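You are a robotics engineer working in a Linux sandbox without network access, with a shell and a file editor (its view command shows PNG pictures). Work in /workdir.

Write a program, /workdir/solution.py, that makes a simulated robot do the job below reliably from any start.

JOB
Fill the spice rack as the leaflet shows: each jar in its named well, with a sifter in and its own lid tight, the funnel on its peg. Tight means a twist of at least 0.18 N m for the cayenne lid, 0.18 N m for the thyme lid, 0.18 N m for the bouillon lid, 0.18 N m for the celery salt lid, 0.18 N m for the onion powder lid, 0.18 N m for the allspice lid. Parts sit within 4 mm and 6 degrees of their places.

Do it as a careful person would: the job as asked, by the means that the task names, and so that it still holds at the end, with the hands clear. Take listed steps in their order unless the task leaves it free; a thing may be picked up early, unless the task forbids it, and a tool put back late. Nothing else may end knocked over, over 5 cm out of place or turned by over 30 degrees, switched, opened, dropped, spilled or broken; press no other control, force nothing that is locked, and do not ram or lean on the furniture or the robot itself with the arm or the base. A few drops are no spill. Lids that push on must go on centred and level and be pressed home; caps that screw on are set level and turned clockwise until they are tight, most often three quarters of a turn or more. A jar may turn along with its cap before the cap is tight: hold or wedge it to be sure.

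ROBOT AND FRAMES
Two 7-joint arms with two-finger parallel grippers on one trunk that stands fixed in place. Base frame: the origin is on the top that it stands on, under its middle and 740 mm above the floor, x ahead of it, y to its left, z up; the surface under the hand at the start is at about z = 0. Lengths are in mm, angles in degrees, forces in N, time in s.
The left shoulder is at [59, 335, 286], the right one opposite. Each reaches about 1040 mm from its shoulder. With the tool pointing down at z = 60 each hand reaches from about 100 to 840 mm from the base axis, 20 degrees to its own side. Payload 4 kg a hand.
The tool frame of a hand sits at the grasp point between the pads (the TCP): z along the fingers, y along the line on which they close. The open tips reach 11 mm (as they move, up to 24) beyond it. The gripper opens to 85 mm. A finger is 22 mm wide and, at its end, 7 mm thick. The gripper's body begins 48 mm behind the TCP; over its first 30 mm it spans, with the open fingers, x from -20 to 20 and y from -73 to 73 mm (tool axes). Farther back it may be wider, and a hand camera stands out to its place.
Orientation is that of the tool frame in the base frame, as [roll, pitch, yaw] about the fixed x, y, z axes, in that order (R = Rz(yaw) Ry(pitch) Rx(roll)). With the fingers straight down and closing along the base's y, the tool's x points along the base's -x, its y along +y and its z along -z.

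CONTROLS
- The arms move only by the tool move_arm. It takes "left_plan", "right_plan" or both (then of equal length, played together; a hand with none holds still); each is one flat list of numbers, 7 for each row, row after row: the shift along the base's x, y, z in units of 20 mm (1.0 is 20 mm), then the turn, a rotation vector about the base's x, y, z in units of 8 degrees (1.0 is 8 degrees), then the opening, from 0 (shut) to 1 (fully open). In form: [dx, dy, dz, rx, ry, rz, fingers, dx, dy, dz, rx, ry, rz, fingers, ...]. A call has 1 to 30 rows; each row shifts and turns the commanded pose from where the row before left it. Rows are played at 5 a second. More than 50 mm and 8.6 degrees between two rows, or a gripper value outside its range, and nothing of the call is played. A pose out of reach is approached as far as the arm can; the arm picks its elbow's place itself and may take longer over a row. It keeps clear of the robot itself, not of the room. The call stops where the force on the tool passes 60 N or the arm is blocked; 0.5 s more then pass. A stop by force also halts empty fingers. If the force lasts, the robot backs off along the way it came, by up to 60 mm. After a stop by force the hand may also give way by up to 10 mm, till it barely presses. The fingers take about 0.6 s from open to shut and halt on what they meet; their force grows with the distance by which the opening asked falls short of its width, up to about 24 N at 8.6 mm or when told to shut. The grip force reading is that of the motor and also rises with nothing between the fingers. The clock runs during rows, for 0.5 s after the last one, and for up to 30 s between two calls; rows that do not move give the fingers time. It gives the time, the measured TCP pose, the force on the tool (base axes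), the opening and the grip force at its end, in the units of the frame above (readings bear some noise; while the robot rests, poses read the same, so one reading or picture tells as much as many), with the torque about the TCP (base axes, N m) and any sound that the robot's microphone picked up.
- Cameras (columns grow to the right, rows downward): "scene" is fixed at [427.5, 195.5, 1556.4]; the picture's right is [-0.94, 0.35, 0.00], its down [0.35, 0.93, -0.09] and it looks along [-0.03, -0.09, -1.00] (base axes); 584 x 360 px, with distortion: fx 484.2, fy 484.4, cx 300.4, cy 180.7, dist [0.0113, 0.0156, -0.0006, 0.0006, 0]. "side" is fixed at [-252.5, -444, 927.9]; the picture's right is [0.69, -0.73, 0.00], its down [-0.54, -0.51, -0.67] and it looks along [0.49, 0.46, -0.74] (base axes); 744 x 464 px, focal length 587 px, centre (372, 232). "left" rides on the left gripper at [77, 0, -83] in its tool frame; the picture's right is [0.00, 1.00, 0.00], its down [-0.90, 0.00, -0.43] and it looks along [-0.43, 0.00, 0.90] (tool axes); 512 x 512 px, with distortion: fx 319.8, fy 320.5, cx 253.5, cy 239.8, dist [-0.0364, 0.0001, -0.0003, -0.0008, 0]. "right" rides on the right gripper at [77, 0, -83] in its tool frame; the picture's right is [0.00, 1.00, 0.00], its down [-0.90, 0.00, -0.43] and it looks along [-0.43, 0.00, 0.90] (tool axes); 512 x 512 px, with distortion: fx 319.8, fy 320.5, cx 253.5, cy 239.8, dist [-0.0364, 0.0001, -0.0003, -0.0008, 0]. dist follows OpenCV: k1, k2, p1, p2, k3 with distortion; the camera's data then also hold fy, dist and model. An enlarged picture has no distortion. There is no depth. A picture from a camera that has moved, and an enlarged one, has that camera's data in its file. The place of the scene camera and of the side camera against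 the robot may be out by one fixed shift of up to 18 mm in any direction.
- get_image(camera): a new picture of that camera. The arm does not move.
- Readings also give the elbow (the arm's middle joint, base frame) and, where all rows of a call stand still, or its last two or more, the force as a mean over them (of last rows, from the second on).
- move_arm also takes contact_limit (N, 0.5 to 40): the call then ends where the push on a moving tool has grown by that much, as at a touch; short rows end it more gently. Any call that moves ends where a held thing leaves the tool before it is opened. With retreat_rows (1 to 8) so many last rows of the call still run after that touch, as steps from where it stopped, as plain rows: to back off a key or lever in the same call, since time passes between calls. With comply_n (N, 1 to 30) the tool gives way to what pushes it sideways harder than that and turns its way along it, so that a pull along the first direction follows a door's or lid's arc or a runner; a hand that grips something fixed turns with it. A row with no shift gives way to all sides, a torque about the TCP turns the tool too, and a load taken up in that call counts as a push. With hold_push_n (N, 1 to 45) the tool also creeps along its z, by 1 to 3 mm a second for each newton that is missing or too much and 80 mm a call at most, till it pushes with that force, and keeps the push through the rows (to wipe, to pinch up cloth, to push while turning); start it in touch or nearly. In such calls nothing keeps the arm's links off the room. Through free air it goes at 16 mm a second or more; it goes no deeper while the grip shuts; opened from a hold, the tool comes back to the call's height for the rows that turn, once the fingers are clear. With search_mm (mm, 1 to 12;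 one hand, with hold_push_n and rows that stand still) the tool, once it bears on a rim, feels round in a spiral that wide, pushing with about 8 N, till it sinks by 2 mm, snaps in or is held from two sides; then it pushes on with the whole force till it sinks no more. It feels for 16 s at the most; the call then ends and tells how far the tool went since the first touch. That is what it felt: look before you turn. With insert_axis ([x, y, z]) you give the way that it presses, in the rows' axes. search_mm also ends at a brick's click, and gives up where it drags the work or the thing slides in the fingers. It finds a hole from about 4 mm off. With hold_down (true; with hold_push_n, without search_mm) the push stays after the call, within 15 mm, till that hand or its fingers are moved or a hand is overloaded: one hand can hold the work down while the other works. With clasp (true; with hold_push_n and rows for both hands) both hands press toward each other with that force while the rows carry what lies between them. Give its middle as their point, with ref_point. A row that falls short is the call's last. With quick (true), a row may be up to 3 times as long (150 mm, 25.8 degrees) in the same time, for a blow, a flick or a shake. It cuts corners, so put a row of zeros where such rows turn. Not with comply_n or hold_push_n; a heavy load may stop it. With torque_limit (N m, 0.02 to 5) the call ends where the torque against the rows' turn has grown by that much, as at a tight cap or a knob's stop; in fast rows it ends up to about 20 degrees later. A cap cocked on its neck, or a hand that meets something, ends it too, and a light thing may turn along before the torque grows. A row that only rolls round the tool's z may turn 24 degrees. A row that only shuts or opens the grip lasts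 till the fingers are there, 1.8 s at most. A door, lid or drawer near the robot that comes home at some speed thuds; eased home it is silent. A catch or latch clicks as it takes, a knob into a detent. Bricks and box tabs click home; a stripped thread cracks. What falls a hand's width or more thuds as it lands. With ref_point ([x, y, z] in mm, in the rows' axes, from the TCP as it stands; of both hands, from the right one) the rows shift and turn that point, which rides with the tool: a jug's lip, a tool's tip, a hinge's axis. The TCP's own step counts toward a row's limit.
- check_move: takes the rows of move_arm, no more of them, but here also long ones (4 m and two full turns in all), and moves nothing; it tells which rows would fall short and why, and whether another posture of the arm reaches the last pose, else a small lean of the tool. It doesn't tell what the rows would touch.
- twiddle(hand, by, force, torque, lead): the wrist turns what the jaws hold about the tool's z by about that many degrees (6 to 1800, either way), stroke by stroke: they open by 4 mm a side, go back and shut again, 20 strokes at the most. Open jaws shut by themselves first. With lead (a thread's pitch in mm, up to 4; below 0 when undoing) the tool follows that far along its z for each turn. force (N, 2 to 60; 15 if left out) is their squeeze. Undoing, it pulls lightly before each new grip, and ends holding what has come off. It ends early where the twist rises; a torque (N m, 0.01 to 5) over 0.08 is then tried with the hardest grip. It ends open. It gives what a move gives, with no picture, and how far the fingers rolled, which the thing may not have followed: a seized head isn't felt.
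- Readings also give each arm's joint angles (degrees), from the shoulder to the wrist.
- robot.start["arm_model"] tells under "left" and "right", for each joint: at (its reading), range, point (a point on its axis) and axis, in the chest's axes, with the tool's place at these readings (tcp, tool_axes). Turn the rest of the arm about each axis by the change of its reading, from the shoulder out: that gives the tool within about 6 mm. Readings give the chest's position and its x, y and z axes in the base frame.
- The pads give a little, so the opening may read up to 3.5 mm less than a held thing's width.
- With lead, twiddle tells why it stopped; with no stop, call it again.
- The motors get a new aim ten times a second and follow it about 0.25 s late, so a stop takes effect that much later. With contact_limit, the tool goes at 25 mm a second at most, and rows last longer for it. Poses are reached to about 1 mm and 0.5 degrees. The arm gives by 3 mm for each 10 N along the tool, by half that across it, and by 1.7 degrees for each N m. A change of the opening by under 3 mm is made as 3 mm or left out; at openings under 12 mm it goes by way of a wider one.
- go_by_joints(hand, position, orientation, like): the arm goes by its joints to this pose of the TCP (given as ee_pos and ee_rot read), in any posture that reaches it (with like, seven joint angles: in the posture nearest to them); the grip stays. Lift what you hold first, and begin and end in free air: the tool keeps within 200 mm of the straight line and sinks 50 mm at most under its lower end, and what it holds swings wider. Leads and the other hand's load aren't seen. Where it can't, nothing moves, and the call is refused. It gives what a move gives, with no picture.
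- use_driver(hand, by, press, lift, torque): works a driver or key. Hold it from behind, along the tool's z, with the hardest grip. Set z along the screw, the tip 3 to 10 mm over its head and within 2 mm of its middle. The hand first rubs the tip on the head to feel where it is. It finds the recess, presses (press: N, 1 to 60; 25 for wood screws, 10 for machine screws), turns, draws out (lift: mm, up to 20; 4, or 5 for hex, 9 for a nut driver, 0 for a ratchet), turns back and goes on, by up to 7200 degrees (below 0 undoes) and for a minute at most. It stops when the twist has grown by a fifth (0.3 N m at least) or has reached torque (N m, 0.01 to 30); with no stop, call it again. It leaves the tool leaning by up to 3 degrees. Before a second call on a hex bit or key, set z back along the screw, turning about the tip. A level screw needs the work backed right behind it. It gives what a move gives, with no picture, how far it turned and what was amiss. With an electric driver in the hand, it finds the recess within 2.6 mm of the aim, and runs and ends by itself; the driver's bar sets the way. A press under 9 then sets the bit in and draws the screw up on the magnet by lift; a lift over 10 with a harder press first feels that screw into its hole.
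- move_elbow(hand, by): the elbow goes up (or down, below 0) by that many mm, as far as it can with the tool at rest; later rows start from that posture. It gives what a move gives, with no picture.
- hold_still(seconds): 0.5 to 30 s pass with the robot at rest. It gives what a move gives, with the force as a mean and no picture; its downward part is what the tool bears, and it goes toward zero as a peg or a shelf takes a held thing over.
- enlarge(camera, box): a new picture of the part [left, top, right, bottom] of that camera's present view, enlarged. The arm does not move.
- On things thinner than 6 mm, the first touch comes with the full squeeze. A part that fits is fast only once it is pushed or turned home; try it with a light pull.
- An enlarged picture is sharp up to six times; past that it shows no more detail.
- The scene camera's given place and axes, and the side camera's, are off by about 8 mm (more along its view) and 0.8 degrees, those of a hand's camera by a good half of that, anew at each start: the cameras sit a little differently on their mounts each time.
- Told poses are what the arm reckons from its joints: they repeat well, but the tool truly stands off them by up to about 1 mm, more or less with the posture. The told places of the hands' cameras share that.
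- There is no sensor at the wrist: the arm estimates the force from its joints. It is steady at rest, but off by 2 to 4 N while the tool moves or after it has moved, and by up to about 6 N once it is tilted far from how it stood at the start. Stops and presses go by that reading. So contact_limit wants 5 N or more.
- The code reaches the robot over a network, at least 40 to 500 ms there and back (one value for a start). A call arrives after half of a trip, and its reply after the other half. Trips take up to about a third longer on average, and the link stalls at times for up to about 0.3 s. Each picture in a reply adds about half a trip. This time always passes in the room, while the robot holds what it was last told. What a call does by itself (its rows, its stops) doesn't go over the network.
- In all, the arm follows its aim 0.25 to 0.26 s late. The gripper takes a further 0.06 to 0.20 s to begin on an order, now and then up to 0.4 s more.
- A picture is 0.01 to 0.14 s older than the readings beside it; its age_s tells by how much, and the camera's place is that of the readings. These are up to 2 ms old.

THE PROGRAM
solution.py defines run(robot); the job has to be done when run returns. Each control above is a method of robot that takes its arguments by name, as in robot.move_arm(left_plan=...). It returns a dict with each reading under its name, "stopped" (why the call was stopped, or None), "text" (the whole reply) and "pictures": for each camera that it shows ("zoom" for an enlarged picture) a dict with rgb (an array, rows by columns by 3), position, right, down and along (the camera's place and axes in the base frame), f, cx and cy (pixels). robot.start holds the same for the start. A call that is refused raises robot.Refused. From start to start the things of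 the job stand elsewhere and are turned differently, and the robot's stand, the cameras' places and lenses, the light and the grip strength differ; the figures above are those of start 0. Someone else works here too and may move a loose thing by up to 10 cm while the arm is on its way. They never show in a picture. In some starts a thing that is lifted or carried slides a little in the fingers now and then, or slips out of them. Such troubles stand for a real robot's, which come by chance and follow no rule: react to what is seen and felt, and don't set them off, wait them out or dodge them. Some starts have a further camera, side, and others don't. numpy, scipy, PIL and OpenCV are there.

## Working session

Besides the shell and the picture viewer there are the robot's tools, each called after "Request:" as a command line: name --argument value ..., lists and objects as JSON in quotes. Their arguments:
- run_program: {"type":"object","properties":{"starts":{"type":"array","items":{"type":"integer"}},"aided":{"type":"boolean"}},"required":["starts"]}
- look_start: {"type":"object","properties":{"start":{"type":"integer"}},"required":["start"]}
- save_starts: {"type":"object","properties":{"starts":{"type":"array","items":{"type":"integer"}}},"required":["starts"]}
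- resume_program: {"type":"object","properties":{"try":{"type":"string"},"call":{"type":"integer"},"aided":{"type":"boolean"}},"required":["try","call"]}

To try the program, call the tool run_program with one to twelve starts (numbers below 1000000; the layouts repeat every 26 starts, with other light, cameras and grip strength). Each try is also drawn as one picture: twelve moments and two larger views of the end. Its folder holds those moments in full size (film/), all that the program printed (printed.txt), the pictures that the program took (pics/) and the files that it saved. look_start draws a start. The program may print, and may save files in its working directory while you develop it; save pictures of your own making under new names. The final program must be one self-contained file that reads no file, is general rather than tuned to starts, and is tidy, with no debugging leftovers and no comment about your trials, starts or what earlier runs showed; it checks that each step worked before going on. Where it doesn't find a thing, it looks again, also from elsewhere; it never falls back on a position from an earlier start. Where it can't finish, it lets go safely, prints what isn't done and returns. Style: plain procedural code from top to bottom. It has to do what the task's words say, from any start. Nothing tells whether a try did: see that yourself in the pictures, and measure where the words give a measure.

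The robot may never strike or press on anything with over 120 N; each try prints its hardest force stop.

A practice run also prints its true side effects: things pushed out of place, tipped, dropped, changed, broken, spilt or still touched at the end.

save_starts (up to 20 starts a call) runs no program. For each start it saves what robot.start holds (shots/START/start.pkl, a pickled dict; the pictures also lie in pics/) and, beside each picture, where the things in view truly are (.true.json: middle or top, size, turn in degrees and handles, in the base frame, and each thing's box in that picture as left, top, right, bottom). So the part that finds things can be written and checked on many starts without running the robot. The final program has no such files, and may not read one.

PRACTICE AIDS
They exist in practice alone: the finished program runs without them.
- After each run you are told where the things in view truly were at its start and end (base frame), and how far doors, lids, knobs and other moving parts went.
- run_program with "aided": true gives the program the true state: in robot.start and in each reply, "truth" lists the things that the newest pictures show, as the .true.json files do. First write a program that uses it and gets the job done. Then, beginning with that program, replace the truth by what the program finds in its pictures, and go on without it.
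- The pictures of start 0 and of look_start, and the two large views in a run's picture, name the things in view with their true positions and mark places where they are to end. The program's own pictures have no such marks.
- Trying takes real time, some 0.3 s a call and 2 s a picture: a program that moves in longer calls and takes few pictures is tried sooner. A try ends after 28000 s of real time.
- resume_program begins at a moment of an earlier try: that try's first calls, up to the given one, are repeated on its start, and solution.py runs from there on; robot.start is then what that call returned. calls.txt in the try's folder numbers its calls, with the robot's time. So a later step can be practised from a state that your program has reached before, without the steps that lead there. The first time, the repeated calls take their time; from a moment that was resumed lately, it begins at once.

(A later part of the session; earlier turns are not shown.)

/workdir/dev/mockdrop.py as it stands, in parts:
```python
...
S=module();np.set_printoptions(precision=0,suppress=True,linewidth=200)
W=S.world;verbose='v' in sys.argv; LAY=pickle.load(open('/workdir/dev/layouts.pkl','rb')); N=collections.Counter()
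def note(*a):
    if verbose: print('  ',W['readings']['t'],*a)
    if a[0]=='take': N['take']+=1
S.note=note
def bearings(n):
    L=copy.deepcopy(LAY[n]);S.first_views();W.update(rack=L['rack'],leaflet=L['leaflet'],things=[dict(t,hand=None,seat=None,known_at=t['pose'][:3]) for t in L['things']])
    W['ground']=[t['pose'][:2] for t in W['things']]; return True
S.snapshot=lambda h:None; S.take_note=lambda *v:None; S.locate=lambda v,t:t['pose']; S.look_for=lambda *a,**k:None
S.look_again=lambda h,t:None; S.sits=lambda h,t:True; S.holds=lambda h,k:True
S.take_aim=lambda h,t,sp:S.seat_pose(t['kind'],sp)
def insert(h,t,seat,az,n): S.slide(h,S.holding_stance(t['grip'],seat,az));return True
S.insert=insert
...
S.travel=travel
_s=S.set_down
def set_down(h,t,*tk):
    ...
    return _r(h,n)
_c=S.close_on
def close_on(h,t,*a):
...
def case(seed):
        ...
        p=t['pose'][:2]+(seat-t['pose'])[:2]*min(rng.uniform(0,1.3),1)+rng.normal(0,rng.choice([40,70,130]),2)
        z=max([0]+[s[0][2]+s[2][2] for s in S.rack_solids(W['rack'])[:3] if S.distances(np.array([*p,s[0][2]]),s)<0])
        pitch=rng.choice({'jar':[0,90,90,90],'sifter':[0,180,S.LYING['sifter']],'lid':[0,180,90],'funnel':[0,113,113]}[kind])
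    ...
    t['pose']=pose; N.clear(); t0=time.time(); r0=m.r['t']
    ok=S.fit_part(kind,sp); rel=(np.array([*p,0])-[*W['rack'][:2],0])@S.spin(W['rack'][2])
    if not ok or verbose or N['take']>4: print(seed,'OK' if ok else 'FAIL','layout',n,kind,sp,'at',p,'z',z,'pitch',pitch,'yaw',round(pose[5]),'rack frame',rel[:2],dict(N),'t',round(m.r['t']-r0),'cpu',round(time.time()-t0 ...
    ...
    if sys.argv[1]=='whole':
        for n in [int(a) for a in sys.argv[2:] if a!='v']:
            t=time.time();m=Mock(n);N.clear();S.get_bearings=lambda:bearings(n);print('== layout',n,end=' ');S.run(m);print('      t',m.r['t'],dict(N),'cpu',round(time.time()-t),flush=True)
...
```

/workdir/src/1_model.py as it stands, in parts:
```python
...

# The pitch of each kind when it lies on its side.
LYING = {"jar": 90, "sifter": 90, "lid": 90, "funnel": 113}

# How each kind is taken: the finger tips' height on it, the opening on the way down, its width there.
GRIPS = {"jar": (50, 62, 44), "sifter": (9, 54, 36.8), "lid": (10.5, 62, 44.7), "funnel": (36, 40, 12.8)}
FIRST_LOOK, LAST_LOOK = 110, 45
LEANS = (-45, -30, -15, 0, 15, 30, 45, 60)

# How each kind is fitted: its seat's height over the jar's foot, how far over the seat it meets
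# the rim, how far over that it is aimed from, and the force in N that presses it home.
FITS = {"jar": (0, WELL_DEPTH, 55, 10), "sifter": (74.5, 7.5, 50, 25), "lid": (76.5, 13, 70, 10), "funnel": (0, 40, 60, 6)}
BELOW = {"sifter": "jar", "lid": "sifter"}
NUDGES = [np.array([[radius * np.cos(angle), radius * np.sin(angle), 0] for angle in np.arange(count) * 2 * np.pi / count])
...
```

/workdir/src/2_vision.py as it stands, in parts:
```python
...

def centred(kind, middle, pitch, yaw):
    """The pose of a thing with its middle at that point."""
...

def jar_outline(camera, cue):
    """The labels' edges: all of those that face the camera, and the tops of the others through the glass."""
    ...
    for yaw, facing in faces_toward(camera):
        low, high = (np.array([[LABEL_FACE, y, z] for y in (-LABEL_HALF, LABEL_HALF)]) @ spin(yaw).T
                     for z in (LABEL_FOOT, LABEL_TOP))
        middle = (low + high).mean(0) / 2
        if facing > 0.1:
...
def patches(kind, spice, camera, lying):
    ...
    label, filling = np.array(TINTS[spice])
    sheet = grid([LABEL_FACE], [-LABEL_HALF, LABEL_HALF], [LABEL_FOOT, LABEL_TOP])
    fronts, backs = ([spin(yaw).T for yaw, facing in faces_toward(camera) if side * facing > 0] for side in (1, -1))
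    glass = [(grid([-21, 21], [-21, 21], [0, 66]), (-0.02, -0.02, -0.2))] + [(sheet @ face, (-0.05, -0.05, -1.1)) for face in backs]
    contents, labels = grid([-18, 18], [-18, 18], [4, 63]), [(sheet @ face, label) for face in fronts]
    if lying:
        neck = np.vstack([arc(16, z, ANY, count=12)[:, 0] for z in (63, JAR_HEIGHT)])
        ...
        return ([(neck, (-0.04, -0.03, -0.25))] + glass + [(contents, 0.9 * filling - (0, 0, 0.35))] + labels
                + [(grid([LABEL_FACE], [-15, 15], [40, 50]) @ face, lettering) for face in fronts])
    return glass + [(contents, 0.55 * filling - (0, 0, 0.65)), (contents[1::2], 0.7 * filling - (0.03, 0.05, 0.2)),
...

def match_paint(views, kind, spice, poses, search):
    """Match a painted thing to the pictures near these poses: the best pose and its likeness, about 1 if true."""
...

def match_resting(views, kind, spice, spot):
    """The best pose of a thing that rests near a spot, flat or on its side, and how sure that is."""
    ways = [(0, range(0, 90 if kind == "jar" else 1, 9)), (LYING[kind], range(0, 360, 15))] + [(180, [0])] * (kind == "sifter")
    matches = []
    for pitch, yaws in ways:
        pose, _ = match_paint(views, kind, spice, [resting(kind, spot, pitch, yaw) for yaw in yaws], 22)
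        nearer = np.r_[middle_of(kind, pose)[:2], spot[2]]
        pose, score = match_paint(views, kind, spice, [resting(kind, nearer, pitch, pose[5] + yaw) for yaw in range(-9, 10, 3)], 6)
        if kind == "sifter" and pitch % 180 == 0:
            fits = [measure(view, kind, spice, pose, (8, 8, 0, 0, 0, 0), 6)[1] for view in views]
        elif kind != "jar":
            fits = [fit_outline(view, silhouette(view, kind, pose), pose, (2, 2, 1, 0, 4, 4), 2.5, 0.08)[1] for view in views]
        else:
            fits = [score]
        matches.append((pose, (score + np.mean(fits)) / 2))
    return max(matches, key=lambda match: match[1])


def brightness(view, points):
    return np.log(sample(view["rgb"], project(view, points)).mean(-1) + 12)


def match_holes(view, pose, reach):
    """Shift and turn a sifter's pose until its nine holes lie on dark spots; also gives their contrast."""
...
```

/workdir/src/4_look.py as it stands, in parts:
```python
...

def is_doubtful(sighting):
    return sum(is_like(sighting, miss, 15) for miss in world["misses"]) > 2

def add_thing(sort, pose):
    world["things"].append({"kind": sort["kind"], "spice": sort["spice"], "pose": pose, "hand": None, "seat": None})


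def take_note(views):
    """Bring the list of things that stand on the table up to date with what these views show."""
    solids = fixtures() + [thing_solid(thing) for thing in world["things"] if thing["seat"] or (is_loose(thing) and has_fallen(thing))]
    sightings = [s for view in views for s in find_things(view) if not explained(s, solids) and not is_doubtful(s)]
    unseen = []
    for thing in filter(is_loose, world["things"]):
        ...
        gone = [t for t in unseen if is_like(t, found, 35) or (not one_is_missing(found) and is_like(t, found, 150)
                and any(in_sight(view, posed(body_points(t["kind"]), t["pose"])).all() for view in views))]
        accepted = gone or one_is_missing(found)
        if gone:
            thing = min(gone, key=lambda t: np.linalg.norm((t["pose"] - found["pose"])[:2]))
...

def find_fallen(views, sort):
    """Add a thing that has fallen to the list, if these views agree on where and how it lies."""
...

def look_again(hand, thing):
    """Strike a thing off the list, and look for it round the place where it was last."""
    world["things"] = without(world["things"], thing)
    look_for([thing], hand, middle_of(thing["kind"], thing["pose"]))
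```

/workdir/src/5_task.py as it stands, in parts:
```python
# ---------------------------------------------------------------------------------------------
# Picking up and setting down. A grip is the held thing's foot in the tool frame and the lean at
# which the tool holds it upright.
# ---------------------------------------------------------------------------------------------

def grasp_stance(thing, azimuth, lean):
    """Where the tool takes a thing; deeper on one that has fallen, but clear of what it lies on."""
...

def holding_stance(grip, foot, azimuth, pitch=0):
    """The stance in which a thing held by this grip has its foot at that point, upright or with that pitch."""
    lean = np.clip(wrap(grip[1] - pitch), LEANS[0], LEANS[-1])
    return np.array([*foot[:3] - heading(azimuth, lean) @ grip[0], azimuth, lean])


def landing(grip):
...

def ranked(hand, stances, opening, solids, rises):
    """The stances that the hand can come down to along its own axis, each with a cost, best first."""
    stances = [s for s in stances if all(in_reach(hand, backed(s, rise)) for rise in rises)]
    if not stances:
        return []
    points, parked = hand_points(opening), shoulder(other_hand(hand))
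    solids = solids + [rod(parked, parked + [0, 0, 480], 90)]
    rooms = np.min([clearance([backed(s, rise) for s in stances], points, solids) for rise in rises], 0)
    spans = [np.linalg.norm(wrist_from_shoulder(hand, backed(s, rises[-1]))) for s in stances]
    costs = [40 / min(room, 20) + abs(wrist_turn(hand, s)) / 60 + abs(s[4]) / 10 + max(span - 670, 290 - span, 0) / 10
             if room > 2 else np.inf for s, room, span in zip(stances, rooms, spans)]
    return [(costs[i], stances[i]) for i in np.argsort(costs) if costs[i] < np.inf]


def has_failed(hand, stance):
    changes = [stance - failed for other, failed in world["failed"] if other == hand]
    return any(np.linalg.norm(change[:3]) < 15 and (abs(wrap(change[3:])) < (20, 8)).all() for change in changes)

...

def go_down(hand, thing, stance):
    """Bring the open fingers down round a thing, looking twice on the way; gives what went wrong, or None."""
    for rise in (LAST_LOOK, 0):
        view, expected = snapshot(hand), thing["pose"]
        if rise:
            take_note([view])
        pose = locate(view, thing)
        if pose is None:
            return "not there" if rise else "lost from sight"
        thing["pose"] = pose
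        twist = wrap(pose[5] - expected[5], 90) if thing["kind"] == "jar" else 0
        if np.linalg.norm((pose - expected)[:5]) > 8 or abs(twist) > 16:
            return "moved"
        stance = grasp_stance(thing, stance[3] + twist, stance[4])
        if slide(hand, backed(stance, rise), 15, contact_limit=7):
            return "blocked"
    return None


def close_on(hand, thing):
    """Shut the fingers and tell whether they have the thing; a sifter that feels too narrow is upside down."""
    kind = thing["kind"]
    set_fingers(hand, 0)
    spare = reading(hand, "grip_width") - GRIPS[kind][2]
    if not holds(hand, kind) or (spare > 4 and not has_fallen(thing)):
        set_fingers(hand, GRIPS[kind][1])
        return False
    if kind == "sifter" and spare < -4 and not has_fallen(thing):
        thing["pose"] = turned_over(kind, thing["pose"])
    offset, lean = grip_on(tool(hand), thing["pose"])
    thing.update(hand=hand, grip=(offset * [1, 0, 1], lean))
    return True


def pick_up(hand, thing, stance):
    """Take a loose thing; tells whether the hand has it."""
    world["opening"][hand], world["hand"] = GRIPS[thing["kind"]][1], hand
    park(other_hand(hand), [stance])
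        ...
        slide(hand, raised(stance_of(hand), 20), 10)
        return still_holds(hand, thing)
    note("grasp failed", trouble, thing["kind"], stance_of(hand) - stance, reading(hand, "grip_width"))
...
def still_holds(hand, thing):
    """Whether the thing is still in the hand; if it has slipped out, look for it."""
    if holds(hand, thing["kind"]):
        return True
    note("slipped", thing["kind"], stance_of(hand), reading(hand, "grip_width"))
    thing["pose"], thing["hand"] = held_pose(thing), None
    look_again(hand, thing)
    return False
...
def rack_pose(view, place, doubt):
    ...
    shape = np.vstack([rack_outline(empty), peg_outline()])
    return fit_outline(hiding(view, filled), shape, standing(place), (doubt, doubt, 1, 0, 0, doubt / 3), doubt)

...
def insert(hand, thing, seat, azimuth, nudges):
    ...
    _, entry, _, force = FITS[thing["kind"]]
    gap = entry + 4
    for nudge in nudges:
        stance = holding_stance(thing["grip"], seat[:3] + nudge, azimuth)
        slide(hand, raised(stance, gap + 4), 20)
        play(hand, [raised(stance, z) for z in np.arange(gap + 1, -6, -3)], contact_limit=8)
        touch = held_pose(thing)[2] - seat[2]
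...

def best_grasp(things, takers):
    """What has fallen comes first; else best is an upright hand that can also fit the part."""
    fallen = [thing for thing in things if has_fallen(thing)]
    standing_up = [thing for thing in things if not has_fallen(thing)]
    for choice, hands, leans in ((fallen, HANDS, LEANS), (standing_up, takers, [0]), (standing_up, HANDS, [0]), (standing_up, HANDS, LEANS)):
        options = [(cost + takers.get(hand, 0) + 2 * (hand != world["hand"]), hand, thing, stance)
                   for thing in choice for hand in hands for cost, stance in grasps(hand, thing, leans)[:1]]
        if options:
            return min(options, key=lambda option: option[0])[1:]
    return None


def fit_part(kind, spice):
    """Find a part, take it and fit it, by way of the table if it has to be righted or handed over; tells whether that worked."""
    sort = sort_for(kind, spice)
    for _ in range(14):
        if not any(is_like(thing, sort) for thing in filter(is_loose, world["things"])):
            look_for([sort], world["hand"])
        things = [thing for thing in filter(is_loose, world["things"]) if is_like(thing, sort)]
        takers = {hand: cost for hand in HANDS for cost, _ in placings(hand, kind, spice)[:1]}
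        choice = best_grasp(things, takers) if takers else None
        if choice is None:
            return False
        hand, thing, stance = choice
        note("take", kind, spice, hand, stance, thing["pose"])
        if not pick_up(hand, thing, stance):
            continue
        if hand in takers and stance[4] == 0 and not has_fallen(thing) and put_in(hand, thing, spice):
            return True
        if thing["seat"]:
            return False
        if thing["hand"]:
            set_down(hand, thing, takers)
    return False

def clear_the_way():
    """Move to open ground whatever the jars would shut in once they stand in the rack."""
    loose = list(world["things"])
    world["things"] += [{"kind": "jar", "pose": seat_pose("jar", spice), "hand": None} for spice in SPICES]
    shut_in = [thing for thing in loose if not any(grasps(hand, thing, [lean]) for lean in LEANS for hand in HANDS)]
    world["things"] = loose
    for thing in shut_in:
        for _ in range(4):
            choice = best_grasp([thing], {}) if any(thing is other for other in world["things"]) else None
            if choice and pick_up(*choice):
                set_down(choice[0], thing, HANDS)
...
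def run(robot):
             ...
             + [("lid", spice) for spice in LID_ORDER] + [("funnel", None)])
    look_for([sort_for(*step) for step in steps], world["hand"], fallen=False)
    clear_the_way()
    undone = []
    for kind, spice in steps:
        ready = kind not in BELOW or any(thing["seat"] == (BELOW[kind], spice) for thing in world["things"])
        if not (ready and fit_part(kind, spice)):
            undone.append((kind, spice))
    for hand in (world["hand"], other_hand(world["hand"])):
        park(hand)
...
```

```bash
cd /workdir/dev; cat > /tmp/e1.py <<'EOF'
import sys; sys.path.insert(0,'/workdir/dev')
from ed import *
# ---- model
sub('M','''# The pitch of each kind when it lies on its side.
LYING = {"jar": 90, "sifter": 90, "lid": 90, "funnel": 113}
''','''# The pitch of each kind when it lies on its side, and the tilt from which it falls back on its foot.
LYING = {"jar": 90, "sifter": 90, "lid": 90, "funnel": 113}
RIGHTING = {"jar": 17, "sifter": 35, "lid": 35, "funnel": 40}
''')
sub('M','''FIRST_LOOK, LAST_LOOK = 110, 45
''','''FIRST_LOOK, LAST_LOOK = 110, 45
''')
sub('M','''LEANS = (-45, -30, -15, 0, 15, 30, 45, 60)
''','''LEANS = (-45, -30, -15, 0, 15, 30, 45, 60)

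# In a tight spot each kind may also be taken this much deeper, and this far off its middle.
LEEWAY = {"jar": ((7, -3, -13), (0, -16, 16)), "sifter": ((7, 0), (0, -5, 5)),
          "lid": ((7, 1, -4), (0, -6, 6)), "funnel": ((7, 0), (0, -5, 5))}
''')
# ---- vision
redef('V','hiding','''
def body(thing):
    return posed(body_points(thing["kind"]), thing["pose"])


def hiding(view, shapes):
    """The view without the parts that these convex sets of points cover."""
    hidden = np.zeros(view["open"].shape, np.uint8)
    for points in shapes:
        cv2.fillConvexPoly(hidden, cv2.convexHull(project(view, points).astype(np.int32)), 1)
    return dict(view, open=view["open"] & (cv2.dilate(hidden, np.ones((7, 7), np.uint8)) == 0))
''')
sub('V','''    sheet = grid([LABEL_FACE], [-LABEL_HALF, LABEL_HALF], [LABEL_FOOT, LABEL_TOP])
    fronts, backs = ([spin(yaw).T for yaw, facing in faces_toward(camera) if side * facing > 0] for side in (1, -1))
    glass = [(grid([-21, 21], [-21, 21], [0, 66]), (-0.02, -0.02, -0.2))] + [(sheet @ face, (-0.05, -0.05, -1.1)) for face in backs]
    contents, labels = grid([-18, 18], [-18, 18], [4, 63]), [(sheet @ face, label) for face in fronts]
''','''    fronts, backs = ([yaw for yaw, facing in faces_toward(camera) if side * facing > 0] for side in (1, -1))
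    glass = [(grid([-21, 21], [-21, 21], [0, 66]), (-0.02, -0.02, -0.2))]
    glass += [(jar_label(yaw), (-0.05, -0.05, -1.1)) for yaw in backs]
    contents, labels = grid([-18, 18], [-18, 18], [4, 63]), [(jar_label(yaw), label) for yaw in fronts]
''')
sub('V','''[(grid([LABEL_FACE], [-15, 15], [40, 50]) @ face, lettering) for face in fronts])''','''[(grid([LABEL_FACE], [-15, 15], [40, 50]) @ spin(yaw).T, lettering) for yaw in fronts])''')
sub('V','''def jar_outline(camera, cue):''','''def jar_label(yaw):
    """The corners of the label on a jar's face: first the lower two, then the upper two."""
    return grid([LABEL_FOOT, LABEL_TOP], [-LABEL_HALF, LABEL_HALF], [LABEL_FACE])[:, ::-1] @ spin(yaw).T


def jar_outline(camera, cue):''')
sub('V','''        low, high = (np.array([[LABEL_FACE, y, z] for y in (-LABEL_HALF, LABEL_HALF)]) @ spin(yaw).T
                     for z in (LABEL_FOOT, LABEL_TOP))
''','''        low, high = np.split(jar_label(yaw), 2)
''')
redef('V','match_resting','''
def match_resting(views, kind, spice, spot):
    """The best pose of a thing that rests near a spot, and how sure that is; on the rack it may be propped up."""
    round_about = range(0, 360, 15)
    ways = [(0, range(0, 90 if kind == "jar" else 1, 9)), (LYING[kind], round_about)]
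    ways += [(180, [0])] * (kind == "sifter") + [(LYING[kind] / 2, round_about)] * bool(spot[2] > 0)
    levels = (0, 14, 28) + (-WELL_DEPTH,) * (kind == "jar") if spot[2] > 0 else (0,)
    matches = []
    for pitch, yaws in ways:
        pose, _ = max((match_paint(views, kind, spice, [resting(kind, spot + [0, 0, level], pitch, yaw) for yaw in yaws], 22)
                       for level in levels), key=score_of)
        nearer = footing(kind, pose) + grid([0], [0], (0, -5, 5) if spot[2] > 0 else [0])
        pose, score = max((match_paint(views, kind, spice, [resting(kind, foot, pitch, pose[5] + yaw) for yaw in range(-9, 10, 3)], 6)
                           for foot in nearer), key=score_of)
        if kind == "sifter" and pitch % 180 == 0:
            fits = [measure(view, kind, spice, pose, (8, 8, 0, 0, 0, 0), 6)[1] for view in views]
        elif kind != "jar":
            fits = [fit_outline(view, silhouette(view, kind, pose), pose, (2, 2, 1, 0, 4, 4), 2.5, 0.08)[1] for view in views]
        else:
            fits = [score]
        matches.append((pose, (score + np.mean(fits)) / 2 - 0.04 * (pitch == LYING[kind] / 2)))
    return max(matches, key=score_of)
''')
sub('V','''def centred(kind, middle, pitch, yaw):''','''def footing(kind, pose):
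    """The spot under a thing's middle on which it rests."""
    return np.r_[middle_of(kind, pose)[:2], lowest(kind, pose)]


def centred(kind, middle, pitch, yaw):''')
sub('V','''def match_paint(views, kind, spice, poses, search):''','''def score_of(match):
    return match[1]


def match_paint(views, kind, spice, poses, search):''')
# ---- look
redef('L','is_doubtful','''
def doubt_of(sighting):
    """How much less a sighting counts for the times that nothing could be taken there."""
    return 0.08 * sum(is_like(sighting, miss, 15) for miss in world["misses"])
''')
redef('L','add_thing','''
def add_thing(sort, pose):
    world["things"].append({"kind": sort["kind"], "spice": sort["spice"], "pose": pose, "last_seen": pose[:3],
                            "hand": None, "seat": None})
''')
sub('L','''    sightings = [s for view in views for s in find_things(view) if not explained(s, solids) and not is_doubtful(s)]
''','''    sightings = [dict(s, score=s["score"] - doubt_of(s)) for view in views for s in find_things(view) if not explained(s, solids)]
''')
sub('L','''any(in_sight(view, posed(body_points(t["kind"]), t["pose"])).all() for view in views))]
        accepted = gone or one_is_missing(found)
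''','''any(in_sight(view, body(t)).all() for view in views))]
        accepted = gone or (one_is_missing(found) and not explained(found, map(thing_solid, unseen)))
''')
redef('L','find_fallen','''
def toward(view, spot):
    """The view without the things that stand between the camera and a spot."""
    def distance(point):
        return np.hypot(*(point - view["place"])[:2])

    shapes = [body(thing) for thing in world["things"] if not thing["hand"]]
    return hiding(view, [points for points in shapes
                         if distance(points.mean(0)) < distance(spot) - 10 and points[:, 2].max() > spot[2] + 15])


def look_alikes(view, sort):
    """All that is known and could be taken for a thing of this sort: loose things, its like, and labels of its colour."""
    shapes = [body(t) for t in world["things"] if is_loose(t) or (t["seat"] and is_like(t, sort))]
    if sort["spice"]:
        shapes.append(placed(label_points(sort["spice"]), world["rack"]))
        for jar in [t for t in world["things"] if t["seat"] == ("jar", sort["spice"])]:
            faces = faces_toward(camera_from(view, jar["pose"]))
            shapes += [posed(jar_label(yaw), jar["pose"]) for yaw, facing in faces if facing > 0]
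    return shapes


def find_fallen(views, sort):
    """Poses in which, going by these views, a thing of this sort may lie, each with how sure that is."""
    kind, spice, step = sort["kind"], sort["spice"], 4
    views = [hiding(view, look_alikes(view, sort)) for view in views]
    spots, colour = landing_places(step), SPICES[spice][0] if spice else "white"
    pixels = [project(view, spots + [0, 0, 36 if kind == "jar" else 14]) for view in views]
    votes, seen = (sum(sample(view[name] & view["open"], p) for view, p in zip(views, pixels)) for name in (colour, "open"))
    inside, outside = (cv2.filter2D(votes / np.maximum(seen, 2), -1, ring_kernel(*radii, step)) for radii in ((0, 12), (40, 50)))
    solids, matches = fixtures(), []
    for cell in peaks(inside - outside, 0.25, 5)[:12]:
        middle = spots[cell] + [0, 0, 14]
        watching = [view for view in (toward(view, spots[cell]) for view in views) if in_sight(view, middle[None])[0]
                    and all(distances(np.linspace(middle, view["place"], 40), solid).min() > 0 for solid in solids)]
        if len(watching) > 1:
            pose, likeness = match_resting(watching, kind, spice, spots[cell])
            note("candidate", kind, spots[cell], middle_of(kind, pose), pose[4:], len(watching), likeness)
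            matches.append((pose, likeness - 0.08 * (len(watching) < 3) - doubt_of(dict(sort, pose=pose))))
    return matches
''')
redef('L','look_for','''
def search_views(hand, near=None):
    """Pictures from round a place, or from all over."""
    park(other_hand(hand), [] if near is None else [near])
    if near is None:
        yield from sweep(hand, 300, -90, (135, 100, 65, 30, -5, -40, -70, -100, -130))
        yield from sweep(hand, 330, 0, (-130, -100, -65, -30, 5, 40, 75, 110))
    else:
        yield from views_from(hand, [[viewpoint(near, z, stance_of(hand)[3]) for z in (260, 330)]])
        yield from views_round(hand, near, (300,) * 4)


def complete_the_list(sorts):
    """Look all over with one hand and the other until none of these sorts is missing."""
    for hand in (world["hand"], other_hand(world["hand"])):
        views = search_views(hand)
        while any(map(one_is_missing, sorts)) and (view := next(views, None)):
            take_note([view])


def look_for(sort, hand, near=None):
    """Look for a missing thing that may have fallen, until it is seen for sure or the hand has looked from everywhere."""
    for hand in (hand, other_hand(hand)):
        views, recent, best = search_views(hand, near), [], (None, 0.58)
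        while one_is_missing(sort) and best[1] < 0.75 and (view := next(views, None)):
            take_note([view])
            recent = recent[-4:] + [view]
            if len(recent) > 2 and one_is_missing(sort):
                best = max([best] + find_fallen(recent, sort), key=score_of)
        if one_is_missing(sort) and best[0] is not None:
            add_thing(sort, best[0])
''')
redef('L','look_again','''
def look_again(hand, thing):
    """Strike a thing off the list, and look for it round the place where it was last seen for certain."""
    others = without(world["things"], thing)
    world["things"] = list(others)
    look_for(thing, hand, thing["last_seen"])
    for found in world["things"][len(others):]:
        found["last_seen"] = thing["last_seen"]
''')
EOF
python3 /tmp/e1.py; python3 --version
```

```text
Python 3.13.15
```

```bash
cd /workdir/dev; cat > /tmp/e2.py <<'EOF'
import sys; sys.path.insert(0,'/workdir/dev')
from ed import *
sub('L','''    for cell in peaks(inside - outside, 0.25, 5)[:12]:''','''    for cell in peaks(inside - outside, 0.25, 5)[:30]:''')
sub('L','''        if len(watching) > 1:
            pose, likeness''','''        if len(watching) > 1 and len(matches) < 8:
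            pose, likeness''')
sub('L','''    for found in world["things"][len(others):]:
        found["last_seen"] = thing["last_seen"]''','''    for found in world["things"][len(others):]:
        if is_like(found, thing):
            found["last_seen"] = thing["last_seen"]''')
# ---- task
sub('T','''# Picking up and setting down. A grip is the held thing's foot in the tool frame and the lean at
# which the tool holds it upright.
''','''# Picking up and setting down. A grasp is (cost, stance, opening on the way down). A grip is the
# held thing's foot in the tool frame and the lean at which the tool holds it upright.
''')
redef('T','grasp_stance','''
def grasp_stance(thing, azimuth, lean, deeper=0, ahead=0):
    """Where the tool takes a thing, if need be deeper or off its middle, but clear of what it lies on."""
    kind, pose = thing["kind"], thing["pose"]
    height, _, width = GRIPS[kind]
    tips = backed([*posed(np.array([0, 0, height]), pose) + ahead * spin(azimuth)[:, 0], azimuth, lean], -deeper)
    tips[2] = max(tips[2], lowest(kind, pose) + (1.5 if lean else 3) + 11 * abs(np.sin(np.radians(lean))))
    return backed(tips, tip_reach(width))
''')
redef('T','holding_stance','''
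def holding_stance(grip, foot, azimuth, pitch=0):
    """The stance in which a thing held by this grip has its foot at that point, upright or with that pitch."""
    lean = wrap(grip[1] - pitch)
    return np.array([*foot[:3] - heading(azimuth, lean) @ grip[0], azimuth, lean])
''')
redef('T','landing','''
def landing(kind, grip):
    """The pitch nearest to upright that a thing held by this grip can be left in, and its pitch as it is let go."""
    for pitch, tolerance in ((0, RIGHTING[kind]), (90, 12), (-90, 12), (180, 180)):
        lean = wrap(grip[1] - pitch)
        tilt = lean - np.clip(lean, LEANS[0], LEANS[-1])
        if abs(tilt) <= tolerance:
            return pitch, pitch + tilt
''')
redef('T','holds','''
def holds(hand):
    return reading(hand, "grip_width") > 8.5
''')
redef('T','ranked','''
def ranked(hand, stances, opening, solids, rises):
    """The stances that the hand can come down to along its own axis, each with a cost, best first."""
    points, parked = hand_points(opening), shoulder(other_hand(hand))
    solids = solids + [rod(parked, parked + [0, 0, 480], 90)]
    rooms = [20] * len(stances)
    for rise in rises:
        kept = [(s, room) for s, room in zip(stances, rooms) if room > 2 and in_reach(hand, backed(s, rise))]
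        if not kept:
            return []
        stances, rooms = zip(*kept)
        rooms = np.minimum(rooms, clearance([backed(s, rise) for s in stances], points, solids))
    spans = [np.linalg.norm(wrist_from_shoulder(hand, backed(s, rises[-1]))) for s in stances]
    options = [(40 / room + abs(wrist_turn(hand, s)) / 60 + abs(s[4]) / 10 + max(span - 670, 290 - span, 0) / 10, s)
               for s, room, span in zip(stances, rooms, spans) if room > 2]
    return sorted(options, key=cost_of)
''')
sub('T','''def ranked(hand, stances''','''def cost_of(option):
    return option[0]


def ranked(hand, stances''')
redef('T','grasps','''
def azimuths_for(thing):
    step = 180 if thing["pose"][4] % 180 else 90 if thing["kind"] == "jar" else 15
    return thing["pose"][5] + np.arange(0, 360, step)


def rated(hand, thing, stances, opening):
    """The grasps among these stances; best are those that keep the thing in sight and let it be stood upright."""
    kind, pose, solids = thing["kind"], thing["pose"], obstacles(thing)
    options = ranked(hand, [s for s in stances if not has_failed(hand, s)], opening, solids, (0, 25, 60, FIRST_LOOK))
    near = [solid for solid in solids if distances(pose[:3], solid) < 250]
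    return [(cost + np.dot(np.abs(landing(kind, grip_on(tool_at(s), pose))), (0.2, 0.15)) + 20 * is_hidden(thing, s, near), s, opening)
            for cost, s in options]


def plain_grasps(hand, thing, leans=LEANS):
    """The hand's ways to take a thing squarely by its middle, and deeper if it has fallen."""
    stances = [grasp_stance(thing, azimuth, lean, 7 * has_fallen(thing)) for lean in leans for azimuth in azimuths_for(thing)]
    return rated(hand, thing, stances, GRIPS[thing["kind"]][1])


def upright_grasps(hand, thing):
    return plain_grasps(hand, thing, [0])


def tight_grasps(hand, thing):
    """The hand's ways to take a thing in a tight spot: with the fingers barely open, askew, off its middle or by its top."""
    kind, azimuths, options = thing["kind"], azimuths_for(thing), []
    depths, shifts = LEEWAY[kind]
    all_round = len(azimuths) > 4
    for twist, deeper, ahead in itertools.product((0, 7.5) if all_round else (0, -15, 15, -30, 30), depths, shifts):
        askew = 0 if all_round else abs(twist)
        stances = [grasp_stance(thing, azimuth + twist, lean, deeper, ahead) for lean in LEANS for azimuth in azimuths]
        options += [(cost + askew / 4 + (depths[0] - deeper) + abs(ahead) / 2, stance, opening)
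                    for cost, stance, opening in rated(hand, thing, stances, GRIPS[kind][2] + 8 + 0.65 * askew)]
    return options
''')
redef('T','locate','''
def fit_flat(view, thing):
    """The best pose of a round thing that stands on its end near where it should be, and how sure that is."""
    kind, pose = thing["kind"], thing["pose"]
    doubt = (8, 8, 5 * (lowest(kind, pose) > 1), 0, 0, 0)
    starts = [resting(kind, spot, pitch, pose[5]) for pitch in ((0, 180) if kind == "sifter" else (0,))
              for spot in footing(kind, pose) + grid((0, -8, 8), (0, -8, 8), [0])]
    fits = [measure(view, kind, thing["spice"], start, doubt, 3 if kind == "funnel" else 5) for start in starts]
    if kind == "funnel":
        fits = [(flat, 1.4 * fit * min(funnel_contrast(view, flat) / 0.75, 1)) for flat, fit in fits]
    return max(fits, key=score_of)


def locate(view, thing):
    """A thing's pose from close by, or None if it isn't at its place."""
    kind, spice, pose = thing["kind"], thing["spice"], thing["pose"]
    if has_fallen(thing):
        view = toward(view, footing(kind, pose))
    if kind != "jar":
        flat, score = fit_flat(view, thing)
        note("locate flat", kind, spice, flat, (middle_of(kind, flat) - middle_of(kind, pose)), score)
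        if score > (0.8 if pose[4] % 180 else 0.6):
            return right_way_up(view, spice, flat) if kind == "lid" else flat
    if has_fallen(thing):
        note("locate fallen", kind, spice, pose, in_sight(view, body(thing)).mean(), match_paint([view], kind, spice, [pose], 4)[1])
        if in_sight(view, body(thing)).mean() < 0.5 or match_paint([view], kind, spice, [pose], 4)[1] > 0.45:
            return right_way_up(view, spice, pose) if kind == "lid" and pose[4] % 180 else pose
    elif kind == "jar":
        pose, score = recognise(view, kind, spice, pose, pose[5] + np.arange(-45, 45, 3))
        finer, fit = measure(view, kind, spice, pose, (2, 2, 0, 0, 0, 4), 2.5)
        pose, score = (finer, score) if fit > 0.6 else match_resting([view], kind, spice, pose[:3])
        note("locate", kind, spice, pose, (pose - thing["pose"])[[0, 1, 5]], score)
        if score > (0.8 if pose[4] else 0.6):
            return pose
    return None
''')
redef('T','go_down','''
def go_down(hand, thing, stance):
    """Bring the open fingers down round a thing, looking twice on the way; gives what went wrong, or None."""
    kind = thing["kind"]
    for rise in (LAST_LOOK, 0):
        view, expected = snapshot(hand), thing["pose"]
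        if rise:
            take_note([view])
        pose = locate(view, thing)
        if pose is None:
            return "not there" if rise else "lost from sight"
        before, middle = middle_of(kind, expected), middle_of(kind, pose)
        thing.update(pose=pose, last_seen=middle)
        twist = wrap(pose[5] - expected[5], 90) if kind == "jar" else 0
        if np.linalg.norm(middle - before) > 8 or pose[4] != expected[4] or abs(twist) > 16:
            return "moved"
        stance = np.r_[middle + spin(twist) @ (stance[:3] - before), stance[3] + twist, stance[4]]
        if slide(hand, backed(stance, rise), 15, contact_limit=7):
            return None if has_fallen(thing) and np.linalg.norm(tool(hand)[0] - stance[:3]) < 6 else "blocked"
    return None
''')
redef('T','close_on','''
def close_on(hand, thing):
    """Shut the fingers and tell whether they have the thing; a sifter that feels too narrow is upside down."""
    kind, opening = thing["kind"], world["opening"][hand]
    set_fingers(hand, 0)
    spare = reading(hand, "grip_width") - GRIPS[kind][2]
    if not holds(hand) or not (has_fallen(thing) or -10 < spare < 4):
        set_fingers(hand, opening)
        return False
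    if kind == "sifter" and spare < -4 and not has_fallen(thing):
        thing["pose"] = turned_over(kind, thing["pose"])
    offset, lean = grip_on(tool(hand), thing["pose"])
    thing.update(hand=hand, grip=(offset * [1, 0, 1], lean))
    return True
''')
sub('T','''def pick_up(hand, thing, stance):
    """Take a loose thing; tells whether the hand has it."""
    world["opening"][hand], world["hand"] = GRIPS[thing["kind"]][1], hand''','''def pick_up(hand, thing, stance, opening):
    """Take a loose thing; tells whether the hand has it."""
    world["opening"][hand], world["hand"] = opening, hand''')
redef('T','still_holds','''
def leave(thing):
    thing["pose"], thing["hand"] = held_pose(thing), None
    thing["last_seen"] = middle_of(thing["kind"], thing["pose"])


def still_holds(hand, thing):
    """Whether the thing is still in the hand; if it has slipped out, look for it."""
    if holds(hand):
        return True
    note("slipped", thing["kind"], stance_of(hand), reading(hand, "grip_width"))
    leave(thing)
    look_again(hand, thing)
    return False
''')
sub('T','''    thing["pose"], thing["hand"] = held_pose(thing), None
    set_fingers''','''    leave(thing)
    set_fingers''')
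redef('T','set_down','''
def spot_cost(hand, takers, spot, room):
    reaches = {h: np.hypot(*(spot - shoulder(h))[:2]) for h in HANDS}
    return (np.linalg.norm(spot - tool(hand)[0]) / 60 - min(room, 90) / 5 + max(reaches[hand] - 620, 0) / 5
            + 50 * (not any(280 < reaches[taker] < 650 for taker in takers)))


def setting_stances(hand, thing, takers):
    """Stances that lay the held thing on a bare spot, as upright as may be; best where it is well taken again."""
    kind, grip = thing["kind"], thing["grip"]
    pitch, tilt = landing(kind, grip)
    solids, options, totals = obstacles(), [], []
    for extra, spot in sorted([(spot_cost(hand, takers, *free), free[0]) for free in free_spots()], key=cost_of)[:24]:
        stances = [holding_stance(grip, resting(kind, spot, tilt, azimuth), azimuth, tilt) for azimuth in range(0, 360, 30)]
        best = ranked(hand, stances, GRIPS[kind][1], solids, (0, 25, 60, FIRST_LOOK))[:None if pitch else 2]
        options += [(extra + cost, stance, resting(kind, spot, pitch, stance[3])) for cost, stance in best]
    for cost, stance, pose in sorted(options, key=cost_of):
        if len(totals) < 6 or cost + 3 < min(map(cost_of, totals)):
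            there = dict(thing, pose=pose)
            grasps = [g for h in HANDS for g in plain_grasps(h, there)] if pitch else [g for h in takers for g in upright_grasps(h, there)]
            totals.append((cost + min([70, *map(cost_of, grasps)]), stance))
    return [stance for _, stance in sorted(totals, key=cost_of)]


def set_down(hand, thing, takers):
    """Lay the held thing on the table, to be taken again by one of these hands."""
    kind = thing["kind"]
    for stance in setting_stances(hand, thing, takers):
        park(other_hand(hand), [stance])
        if travel(hand, raised(stance, 20)) or not holds(hand):
            break
    if still_holds(hand, thing):
        pitch, tilt = landing(kind, thing["grip"])
        slide(hand, raised(stance_of(hand), -lowest(kind, held_pose(thing)) - 10), 3, contact_limit=6)
        let_go(hand, thing, FIRST_LOOK)
        thing["pose"] = resting(kind, thing["last_seen"] * [1, 1, 0], pitch, thing["pose"][5])
        if pitch or abs(tilt) > 20:
            look_again(hand, thing)
''')
sub('T','return fit_outline(hiding(view, filled), shape','return fit_outline(hiding(view, map(body, filled)), shape')
redef('T','take_aim','''
def measure_grip(view, thing):
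    """Bring the grip on a held part up to date with the picture; it may have slid some way out of the fingers."""
    kind, hand, fits = thing["kind"], thing["hand"], []
    for slid in range(0, 25, 4) if kind == "jar" else (0, 4):
        start = held_pose(thing) + [*slid * tool(hand)[1][:, 2], 0, 0, 0]
        pose, fit = measure(view, kind, thing["spice"], start, (2, 2, 3, 0, 3, 0), 3)
        fits.append((pose, fit - (0.004 if kind == "jar" else 0.03) * slid))
    pose, fit = max(fits, key=score_of)
    note("held", kind, grip_on(tool(hand), pose)[0] - thing["grip"][0], grip_on(tool(hand), pose)[1] - thing["grip"][1], fit)
    if fit > 0.5:
        thing["grip"] = grip_on(tool(hand), pose)
    thing["pose"] = held_pose(thing)


def take_aim(hand, thing, spice):
    """Measure the held part and its seat in one picture; gives the seat's pose, or None if it isn't seen."""
    view, kind = snapshot(hand), thing["kind"]
    measure_grip(view, thing)
    view, seat = hiding(view, [body(thing)]), seat_pose(kind, spice)
    if kind in ("jar", "funnel"):
        pose, fit = rack_pose(view, world["rack"], 3)
        if fit > 0.45:
            move_rack(pose[[0, 1, 5]])
        found = seat_pose(kind, spice) + [0, 0, pose[2], 0, 0, 0]
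    else:
        start = seat_pose(BELOW[kind], spice)
        pose, fit = measure(toward(view, start[:3]), BELOW[kind], spice, start, (3, 3, 1, 0, 0, 1), 3)
        found = seat + [*(pose - start)[:3], 0, 0, 0]
    note("seat", kind, spice, found - seat, fit)
    return found if fit > 0.45 else None
''')
sub('T','''    gap = entry + 4
    for nudge in nudges:
        stance = holding_stance(thing["grip"], seat[:3] + nudge, azimuth)
        slide(hand, raised(stance, gap + 4), 20)
''','''    slide(hand, raised(holding_stance(thing["grip"], seat, azimuth), entry + 8), 20, contact_limit=8)
    gap = held_pose(thing)[2] - seat[2] - 4
    for nudge in nudges:
        stance = holding_stance(thing["grip"], seat[:3] + nudge, azimuth)
        slide(hand, raised(stance, gap + 4), 20)
''')
sub('T','holds(hand, thing["kind"])','holds(hand)',0)
redef('T','best_grasp','''
def best_grasp(things, takers):
    """The best (hand, thing, stance, opening), or None; first choice is an upright hand that can also fit the part."""
    tiers = [(takers, upright_grasps), (HANDS, upright_grasps), (HANDS, plain_grasps), (HANDS, tight_grasps)]
    for hands, grasps in tiers[2 * any(map(has_fallen, things)):]:
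        options = [(cost + takers.get(hand, 0) + 2 * (hand != world["hand"]), hand, thing, stance, opening)
                   for thing in things for hand in hands for cost, stance, opening in grasps(hand, thing)]
        if options:
            return min(options, key=cost_of)[1:]
    return None


def move_aside(thing):
    """Move a loose thing to open ground; tells whether it could be taken."""
    for _ in range(4):
        choice = best_grasp([thing], {}) if any(thing is other for other in world["things"]) else None
        if choice and pick_up(*choice):
            set_down(choice[0], thing, HANDS)
            return True
    return False


def make_room(thing):
    """Move away the nearest loose neighbour of a thing that can't be taken; tells whether there was one."""
    gaps = [(distances(body(other), thing_solid(thing)).min(), other) for other in without(world["things"], thing) if is_loose(other)]
    return any(move_aside(other) for gap, other in sorted(gaps, key=cost_of) if gap < 40)


def is_held_to_fit(thing):
    """Whether a part is held upright and by its usual grip."""
    (offset, lean), (height, _, width) = thing["grip"], GRIPS[thing["kind"]]
    return abs(lean) < 5 and np.linalg.norm(offset - [0, 0, height + tip_reach(width)]) < 3.5
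''')
redef('T','fit_part','''
def loose_ones(sort):
    return [thing for thing in world["things"] if is_loose(thing) and is_like(thing, sort)]


def fit_part(kind, spice):
    """Find a part, take it and fit it, by way of the table if it has to be righted or handed over; tells whether that worked."""
    sort, stuck = sort_for(kind, spice), 0
    world.update(misses=[], failed=[])
    for _ in range(20):
        if not loose_ones(sort):
            look_for(sort, world["hand"])
        takers = {hand: cost for hand in HANDS for cost, _ in placings(hand, kind, spice)[:1]}
        things = [thing for thing in loose_ones(sort) if has_fallen(thing) and stuck < 2] or loose_ones(sort)
        if not (takers and things) or stuck > 2:
            return False
        choice = best_grasp(things, takers)
        if choice is None:
            note("stuck", kind, things[0]["pose"])
            if not make_room(things[0]):
                stuck += 1
                world["failed"] = []
                world["misses"].append(things[0])
                look_again(world["hand"], things[0])
            continue
        hand, thing = choice[:2]
        note("take", kind, spice, hand, choice[2], round(choice[3]), thing["pose"])
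        if pick_up(*choice) and hand in takers and is_held_to_fit(thing) and put_in(hand, thing, spice):
            return True
        if thing["seat"]:
            return False
        if thing["hand"]:
            set_down(hand, thing, takers)
    return False
''')
redef('T','clear_the_way','''
def clear_the_way():
    """Move to open ground whatever the jars would shut in once they stand in the rack."""
    loose = list(world["things"])
    world["things"] += [{"kind": "jar", "pose": seat_pose("jar", spice), "hand": None} for spice in SPICES]
    shut_in = [thing for thing in loose if not any(plain_grasps(hand, thing, [lean]) for lean in LEANS for hand in HANDS)]
    world["things"] = loose
    for thing in shut_in:
        move_aside(thing)
''')
sub('T','''    look_for([sort_for(*step) for step in steps], world["hand"], fallen=False)
    clear_the_way()
    undone = []
    for kind, spice in steps:
        ready = kind not in BELOW or any(thing["seat"] == (BELOW[kind], spice) for thing in world["things"])
        if not (ready and fit_part(kind, spice)):
            undone.append((kind, spice))
''','''    complete_the_list([sort_for(*step) for step in steps])
    clear_the_way()
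    undone = list(steps)
    for kind, spice in steps + steps:
        seated = [thing["seat"] for thing in world["things"]]
        ready = (kind, spice) not in seated and (kind not in BELOW or (BELOW[kind], spice) in seated)
        if ready and fit_part(kind, spice):
            undone.remove((kind, spice))
''')
EOF
python3 /tmp/e2.py; grep -n "holds(hand, \|look_for(\|hiding(" ../src/*.py
```

```text
../src/2_vision.py:203:def hiding(view, shapes):
../src/4_look.py:225:    return hiding(view, [points for points in shapes
../src/4_look.py:243:    views = [hiding(view, look_alikes(view, sort)) for view in views]
../src/4_look.py:279:def look_for(sort, hand, near=None):
../src/4_look.py:296:    look_for(thing, hand, thing["last_seen"])
../src/5_task.py:211:        return still_holds(hand, thing)
../src/5_task.py:228:def still_holds(hand, thing):
../src/5_task.py:285:    if still_holds(hand, thing):
../src/5_task.py:327:    return fit_outline(hiding(view, map(body, filled)), shape, standing(place), (doubt, doubt, 1, 0, 0, doubt / 3), doubt)
../src/5_task.py:359:    view, seat = hiding(view, [body(thing)]), seat_pose(kind, spice)
../src/5_task.py:434:            if not still_holds(hand, thing):
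../src/5_task.py:504:            look_for(sort, world["hand"])
```

```bash
cd /workdir/dev; cat > /tmp/e3.py <<'EOF'
import sys; sys.path.insert(0,'/workdir/dev')
from ed import *
redef('T','holds','''
def holds(hand, thing):
    return reading(hand, "grip_width") > 0.6 * GRIPS[thing["kind"]][2]
''')
sub('T','holds(hand)','holds(hand, thing)',0)
EOF
python3 /tmp/e3.py; grep -n "holds(" ../src/*.py
sed -i 's/known_at=/last_seen=/; s/S.look_for=lambda \*a,\*\*k:None/S.look_for=lambda *a,**k:None; S.complete_the_list=lambda *a:None/' mockdrop.py
python3 - <<'EOF'
s=open('/workdir/dev/mockdrop.py').read()
s=s.replace("""        z=max([0]+""","""        if 'rack' in sys.argv: p=S.placed([rng.uniform(-170,170),rng.uniform(-110,100),0],W['rack'])[:2]
        z=max([0]+""")
s=s.replace("if a!='v']","if a.isdigit()]")
s=s.replace("if a[0]=='take': N['take']+=1","if a[0] in ('take','stuck'): N[a[0]]+=1")
open('/workdir/dev/mockdrop.py','w').write(s)
EOF
(time python3 mockdrop.py 0 100 > /tmp/m0.txt 2>&1) 2>&1 | grep real & (time python3 mockdrop.py 100 100 > /tmp/m1.txt 2>&1) 2>&1 | grep real; wait; cat /tmp/m0.txt /tmp/m1.txt | cut -c1-200
```

```text
../src/5_task.py:43:def holds(hand, thing):
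../src/5_task.py:191:    if not holds(hand, thing) or not (has_fallen(thing) or -10 < spare < 4):
../src/5_task.py:211:        return still_holds(hand, thing)
../src/5_task.py:228:def still_holds(hand, thing):
../src/5_task.py:230:    if holds(hand, thing):
../src/5_task.py:283:        if travel(hand, raised(stance, 20)) or not holds(hand, thing):
../src/5_task.py:285:    if still_holds(hand, thing):
../src/5_task.py:387:        if touch < entry - 2.5 and holds(hand, thing):
../src/5_task.py:391:        if not holds(hand, thing):
../src/5_task.py:434:            if not still_holds(hand, thing):
real	6m27.787s
Still running in the background as job /tmp/bash_jobs.1000/2fee165aa660 (pid 4415).
```

```bash
sleep 30; cat /tmp/m0.txt /tmp/m1.txt | cut -c1-200; ps aux | grep mockdrop | head
```

```text
61 FAIL layout 10 sifter thyme at [488.  52.] z 62.0 pitch 90 yaw 241 rack frame [10. 76.] {'stuck': 3} t 0 cpu 5
78 FAIL layout 19 sifter thyme at [398. 146.] z 62.0 pitch 180 yaw 205 rack frame [-66.   9.] {'stuck': 3} t 0 cpu 25
90 FAIL layout 17 sifter thyme at [497. 126.] z 0 pitch 90 yaw 47 rack frame [-36. 107.] {'stuck': 3} t 0 cpu 5
ok 97 of 100 mean takes 2.0
118 FAIL layout 10 lid cayenne at [498. 183.] z 0 pitch 180 yaw 172 rack frame [-118.  103.] {'stuck': 3} t 0 cpu 36
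119 FAIL layout 11 funnel None at [ 374. -246.] z 12.0 pitch 113 yaw 9 rack frame [100. -48.] {'stuck': 3} t 0 cpu 6
agent     4452  0.0  0.0   4320  2616 ?        S    04:15   0:00 grep mockdrop
```

```bash
cd /workdir/dev; sleep 200; cat /tmp/m1.txt | cut -c1-200; ps aux | grep mockdrop | head -2
```

```text
118 FAIL layout 10 lid cayenne at [498. 183.] z 0 pitch 180 yaw 172 rack frame [-118.  103.] {'stuck': 3} t 0 cpu 36
119 FAIL layout 11 funnel None at [ 374. -246.] z 12.0 pitch 113 yaw 9 rack frame [100. -48.] {'stuck': 3} t 0 cpu 6
ok 98 of 100 mean takes 2.08
agent     4476  0.0  0.0   4320  2612 ?        S    04:18   0:00 grep mockdrop
```

```bash
cd /workdir/dev; cat > /tmp/prof.py <<'EOF'
import sys; sys.path.insert(0,'/workdir/dev'); sys.argv=['x']
import mockdrop as M, cProfile, pstats
cProfile.run('M.case(78)','/tmp/p.out'); pstats.Stats('/tmp/p.out').sort_stats('cumtime').print_stats(18)
EOF
python3 /tmp/prof.py | cut -c1-150 | tail -32
```

```text
78 FAIL layout 19 sifter thyme at [398. 146.] z 62.0 pitch 180 yaw 205 rack frame [-66.   9.] {'stuck': 3} t 0 cpu 30
Thu Dec 31 04:19:08 2026    /tmp/p.out

         11443529 function calls (11443349 primitive calls) in 30.375 seconds

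   Ordered by: cumulative time
   List reduced from 335 to 18 due to restriction <18>

   ncalls  tottime  percall  cumtime  percall filename:lineno(function)
        1    0.000    0.000   30.375   30.375 {built-in method builtins.exec}
        1    0.000    0.000   30.375   30.375 <string>:1(<module>)
        1    0.001    0.001   30.375   30.375 /workdir/dev/mockdrop.py:50(case)
        1    0.000    0.000   30.345   30.345 /tmp/sol_mod.py:1870(fit_part)
        3    0.001    0.000   30.236   10.079 /tmp/sol_mod.py:1833(best_grasp)
        6    0.031    0.005   28.027    4.671 /tmp/sol_mod.py:1477(tight_grasps)
       78    0.012    0.000   17.144    0.220 /tmp/sol_mod.py:1458(rated)
       86    0.083    0.001   16.985    0.197 /tmp/sol_mod.py:1423(ranked)
    14992    0.275    0.000   13.066    0.001 /tmp/sol_mod.py:1380(grasp_stance)
       94    1.545    0.016   12.307    0.131 /tmp/sol_mod.py:847(clearance)
    14993    0.042    0.000   10.937    0.001 /tmp/sol_mod.py:321(lowest)
    15027    0.040    0.000   10.137    0.001 /tmp/sol_mod.py:310(body_points)
    15027    0.168    0.000    9.970    0.001 /tmp/sol_mod.py:306(cones)
    17884    6.452    0.000    9.912    0.001 /tmp/sol_mod.py:774(distances)
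    60760    1.513    0.000    9.611    0.000 /tmp/sol_mod.py:287(arc)
    59405    4.095    0.000    4.095    0.000 {method 'reduce' of 'numpy.ufunc' objects}
    98201    0.719    0.000    3.550    0.000 /tmp/sol_mod.py:754(backed)
```

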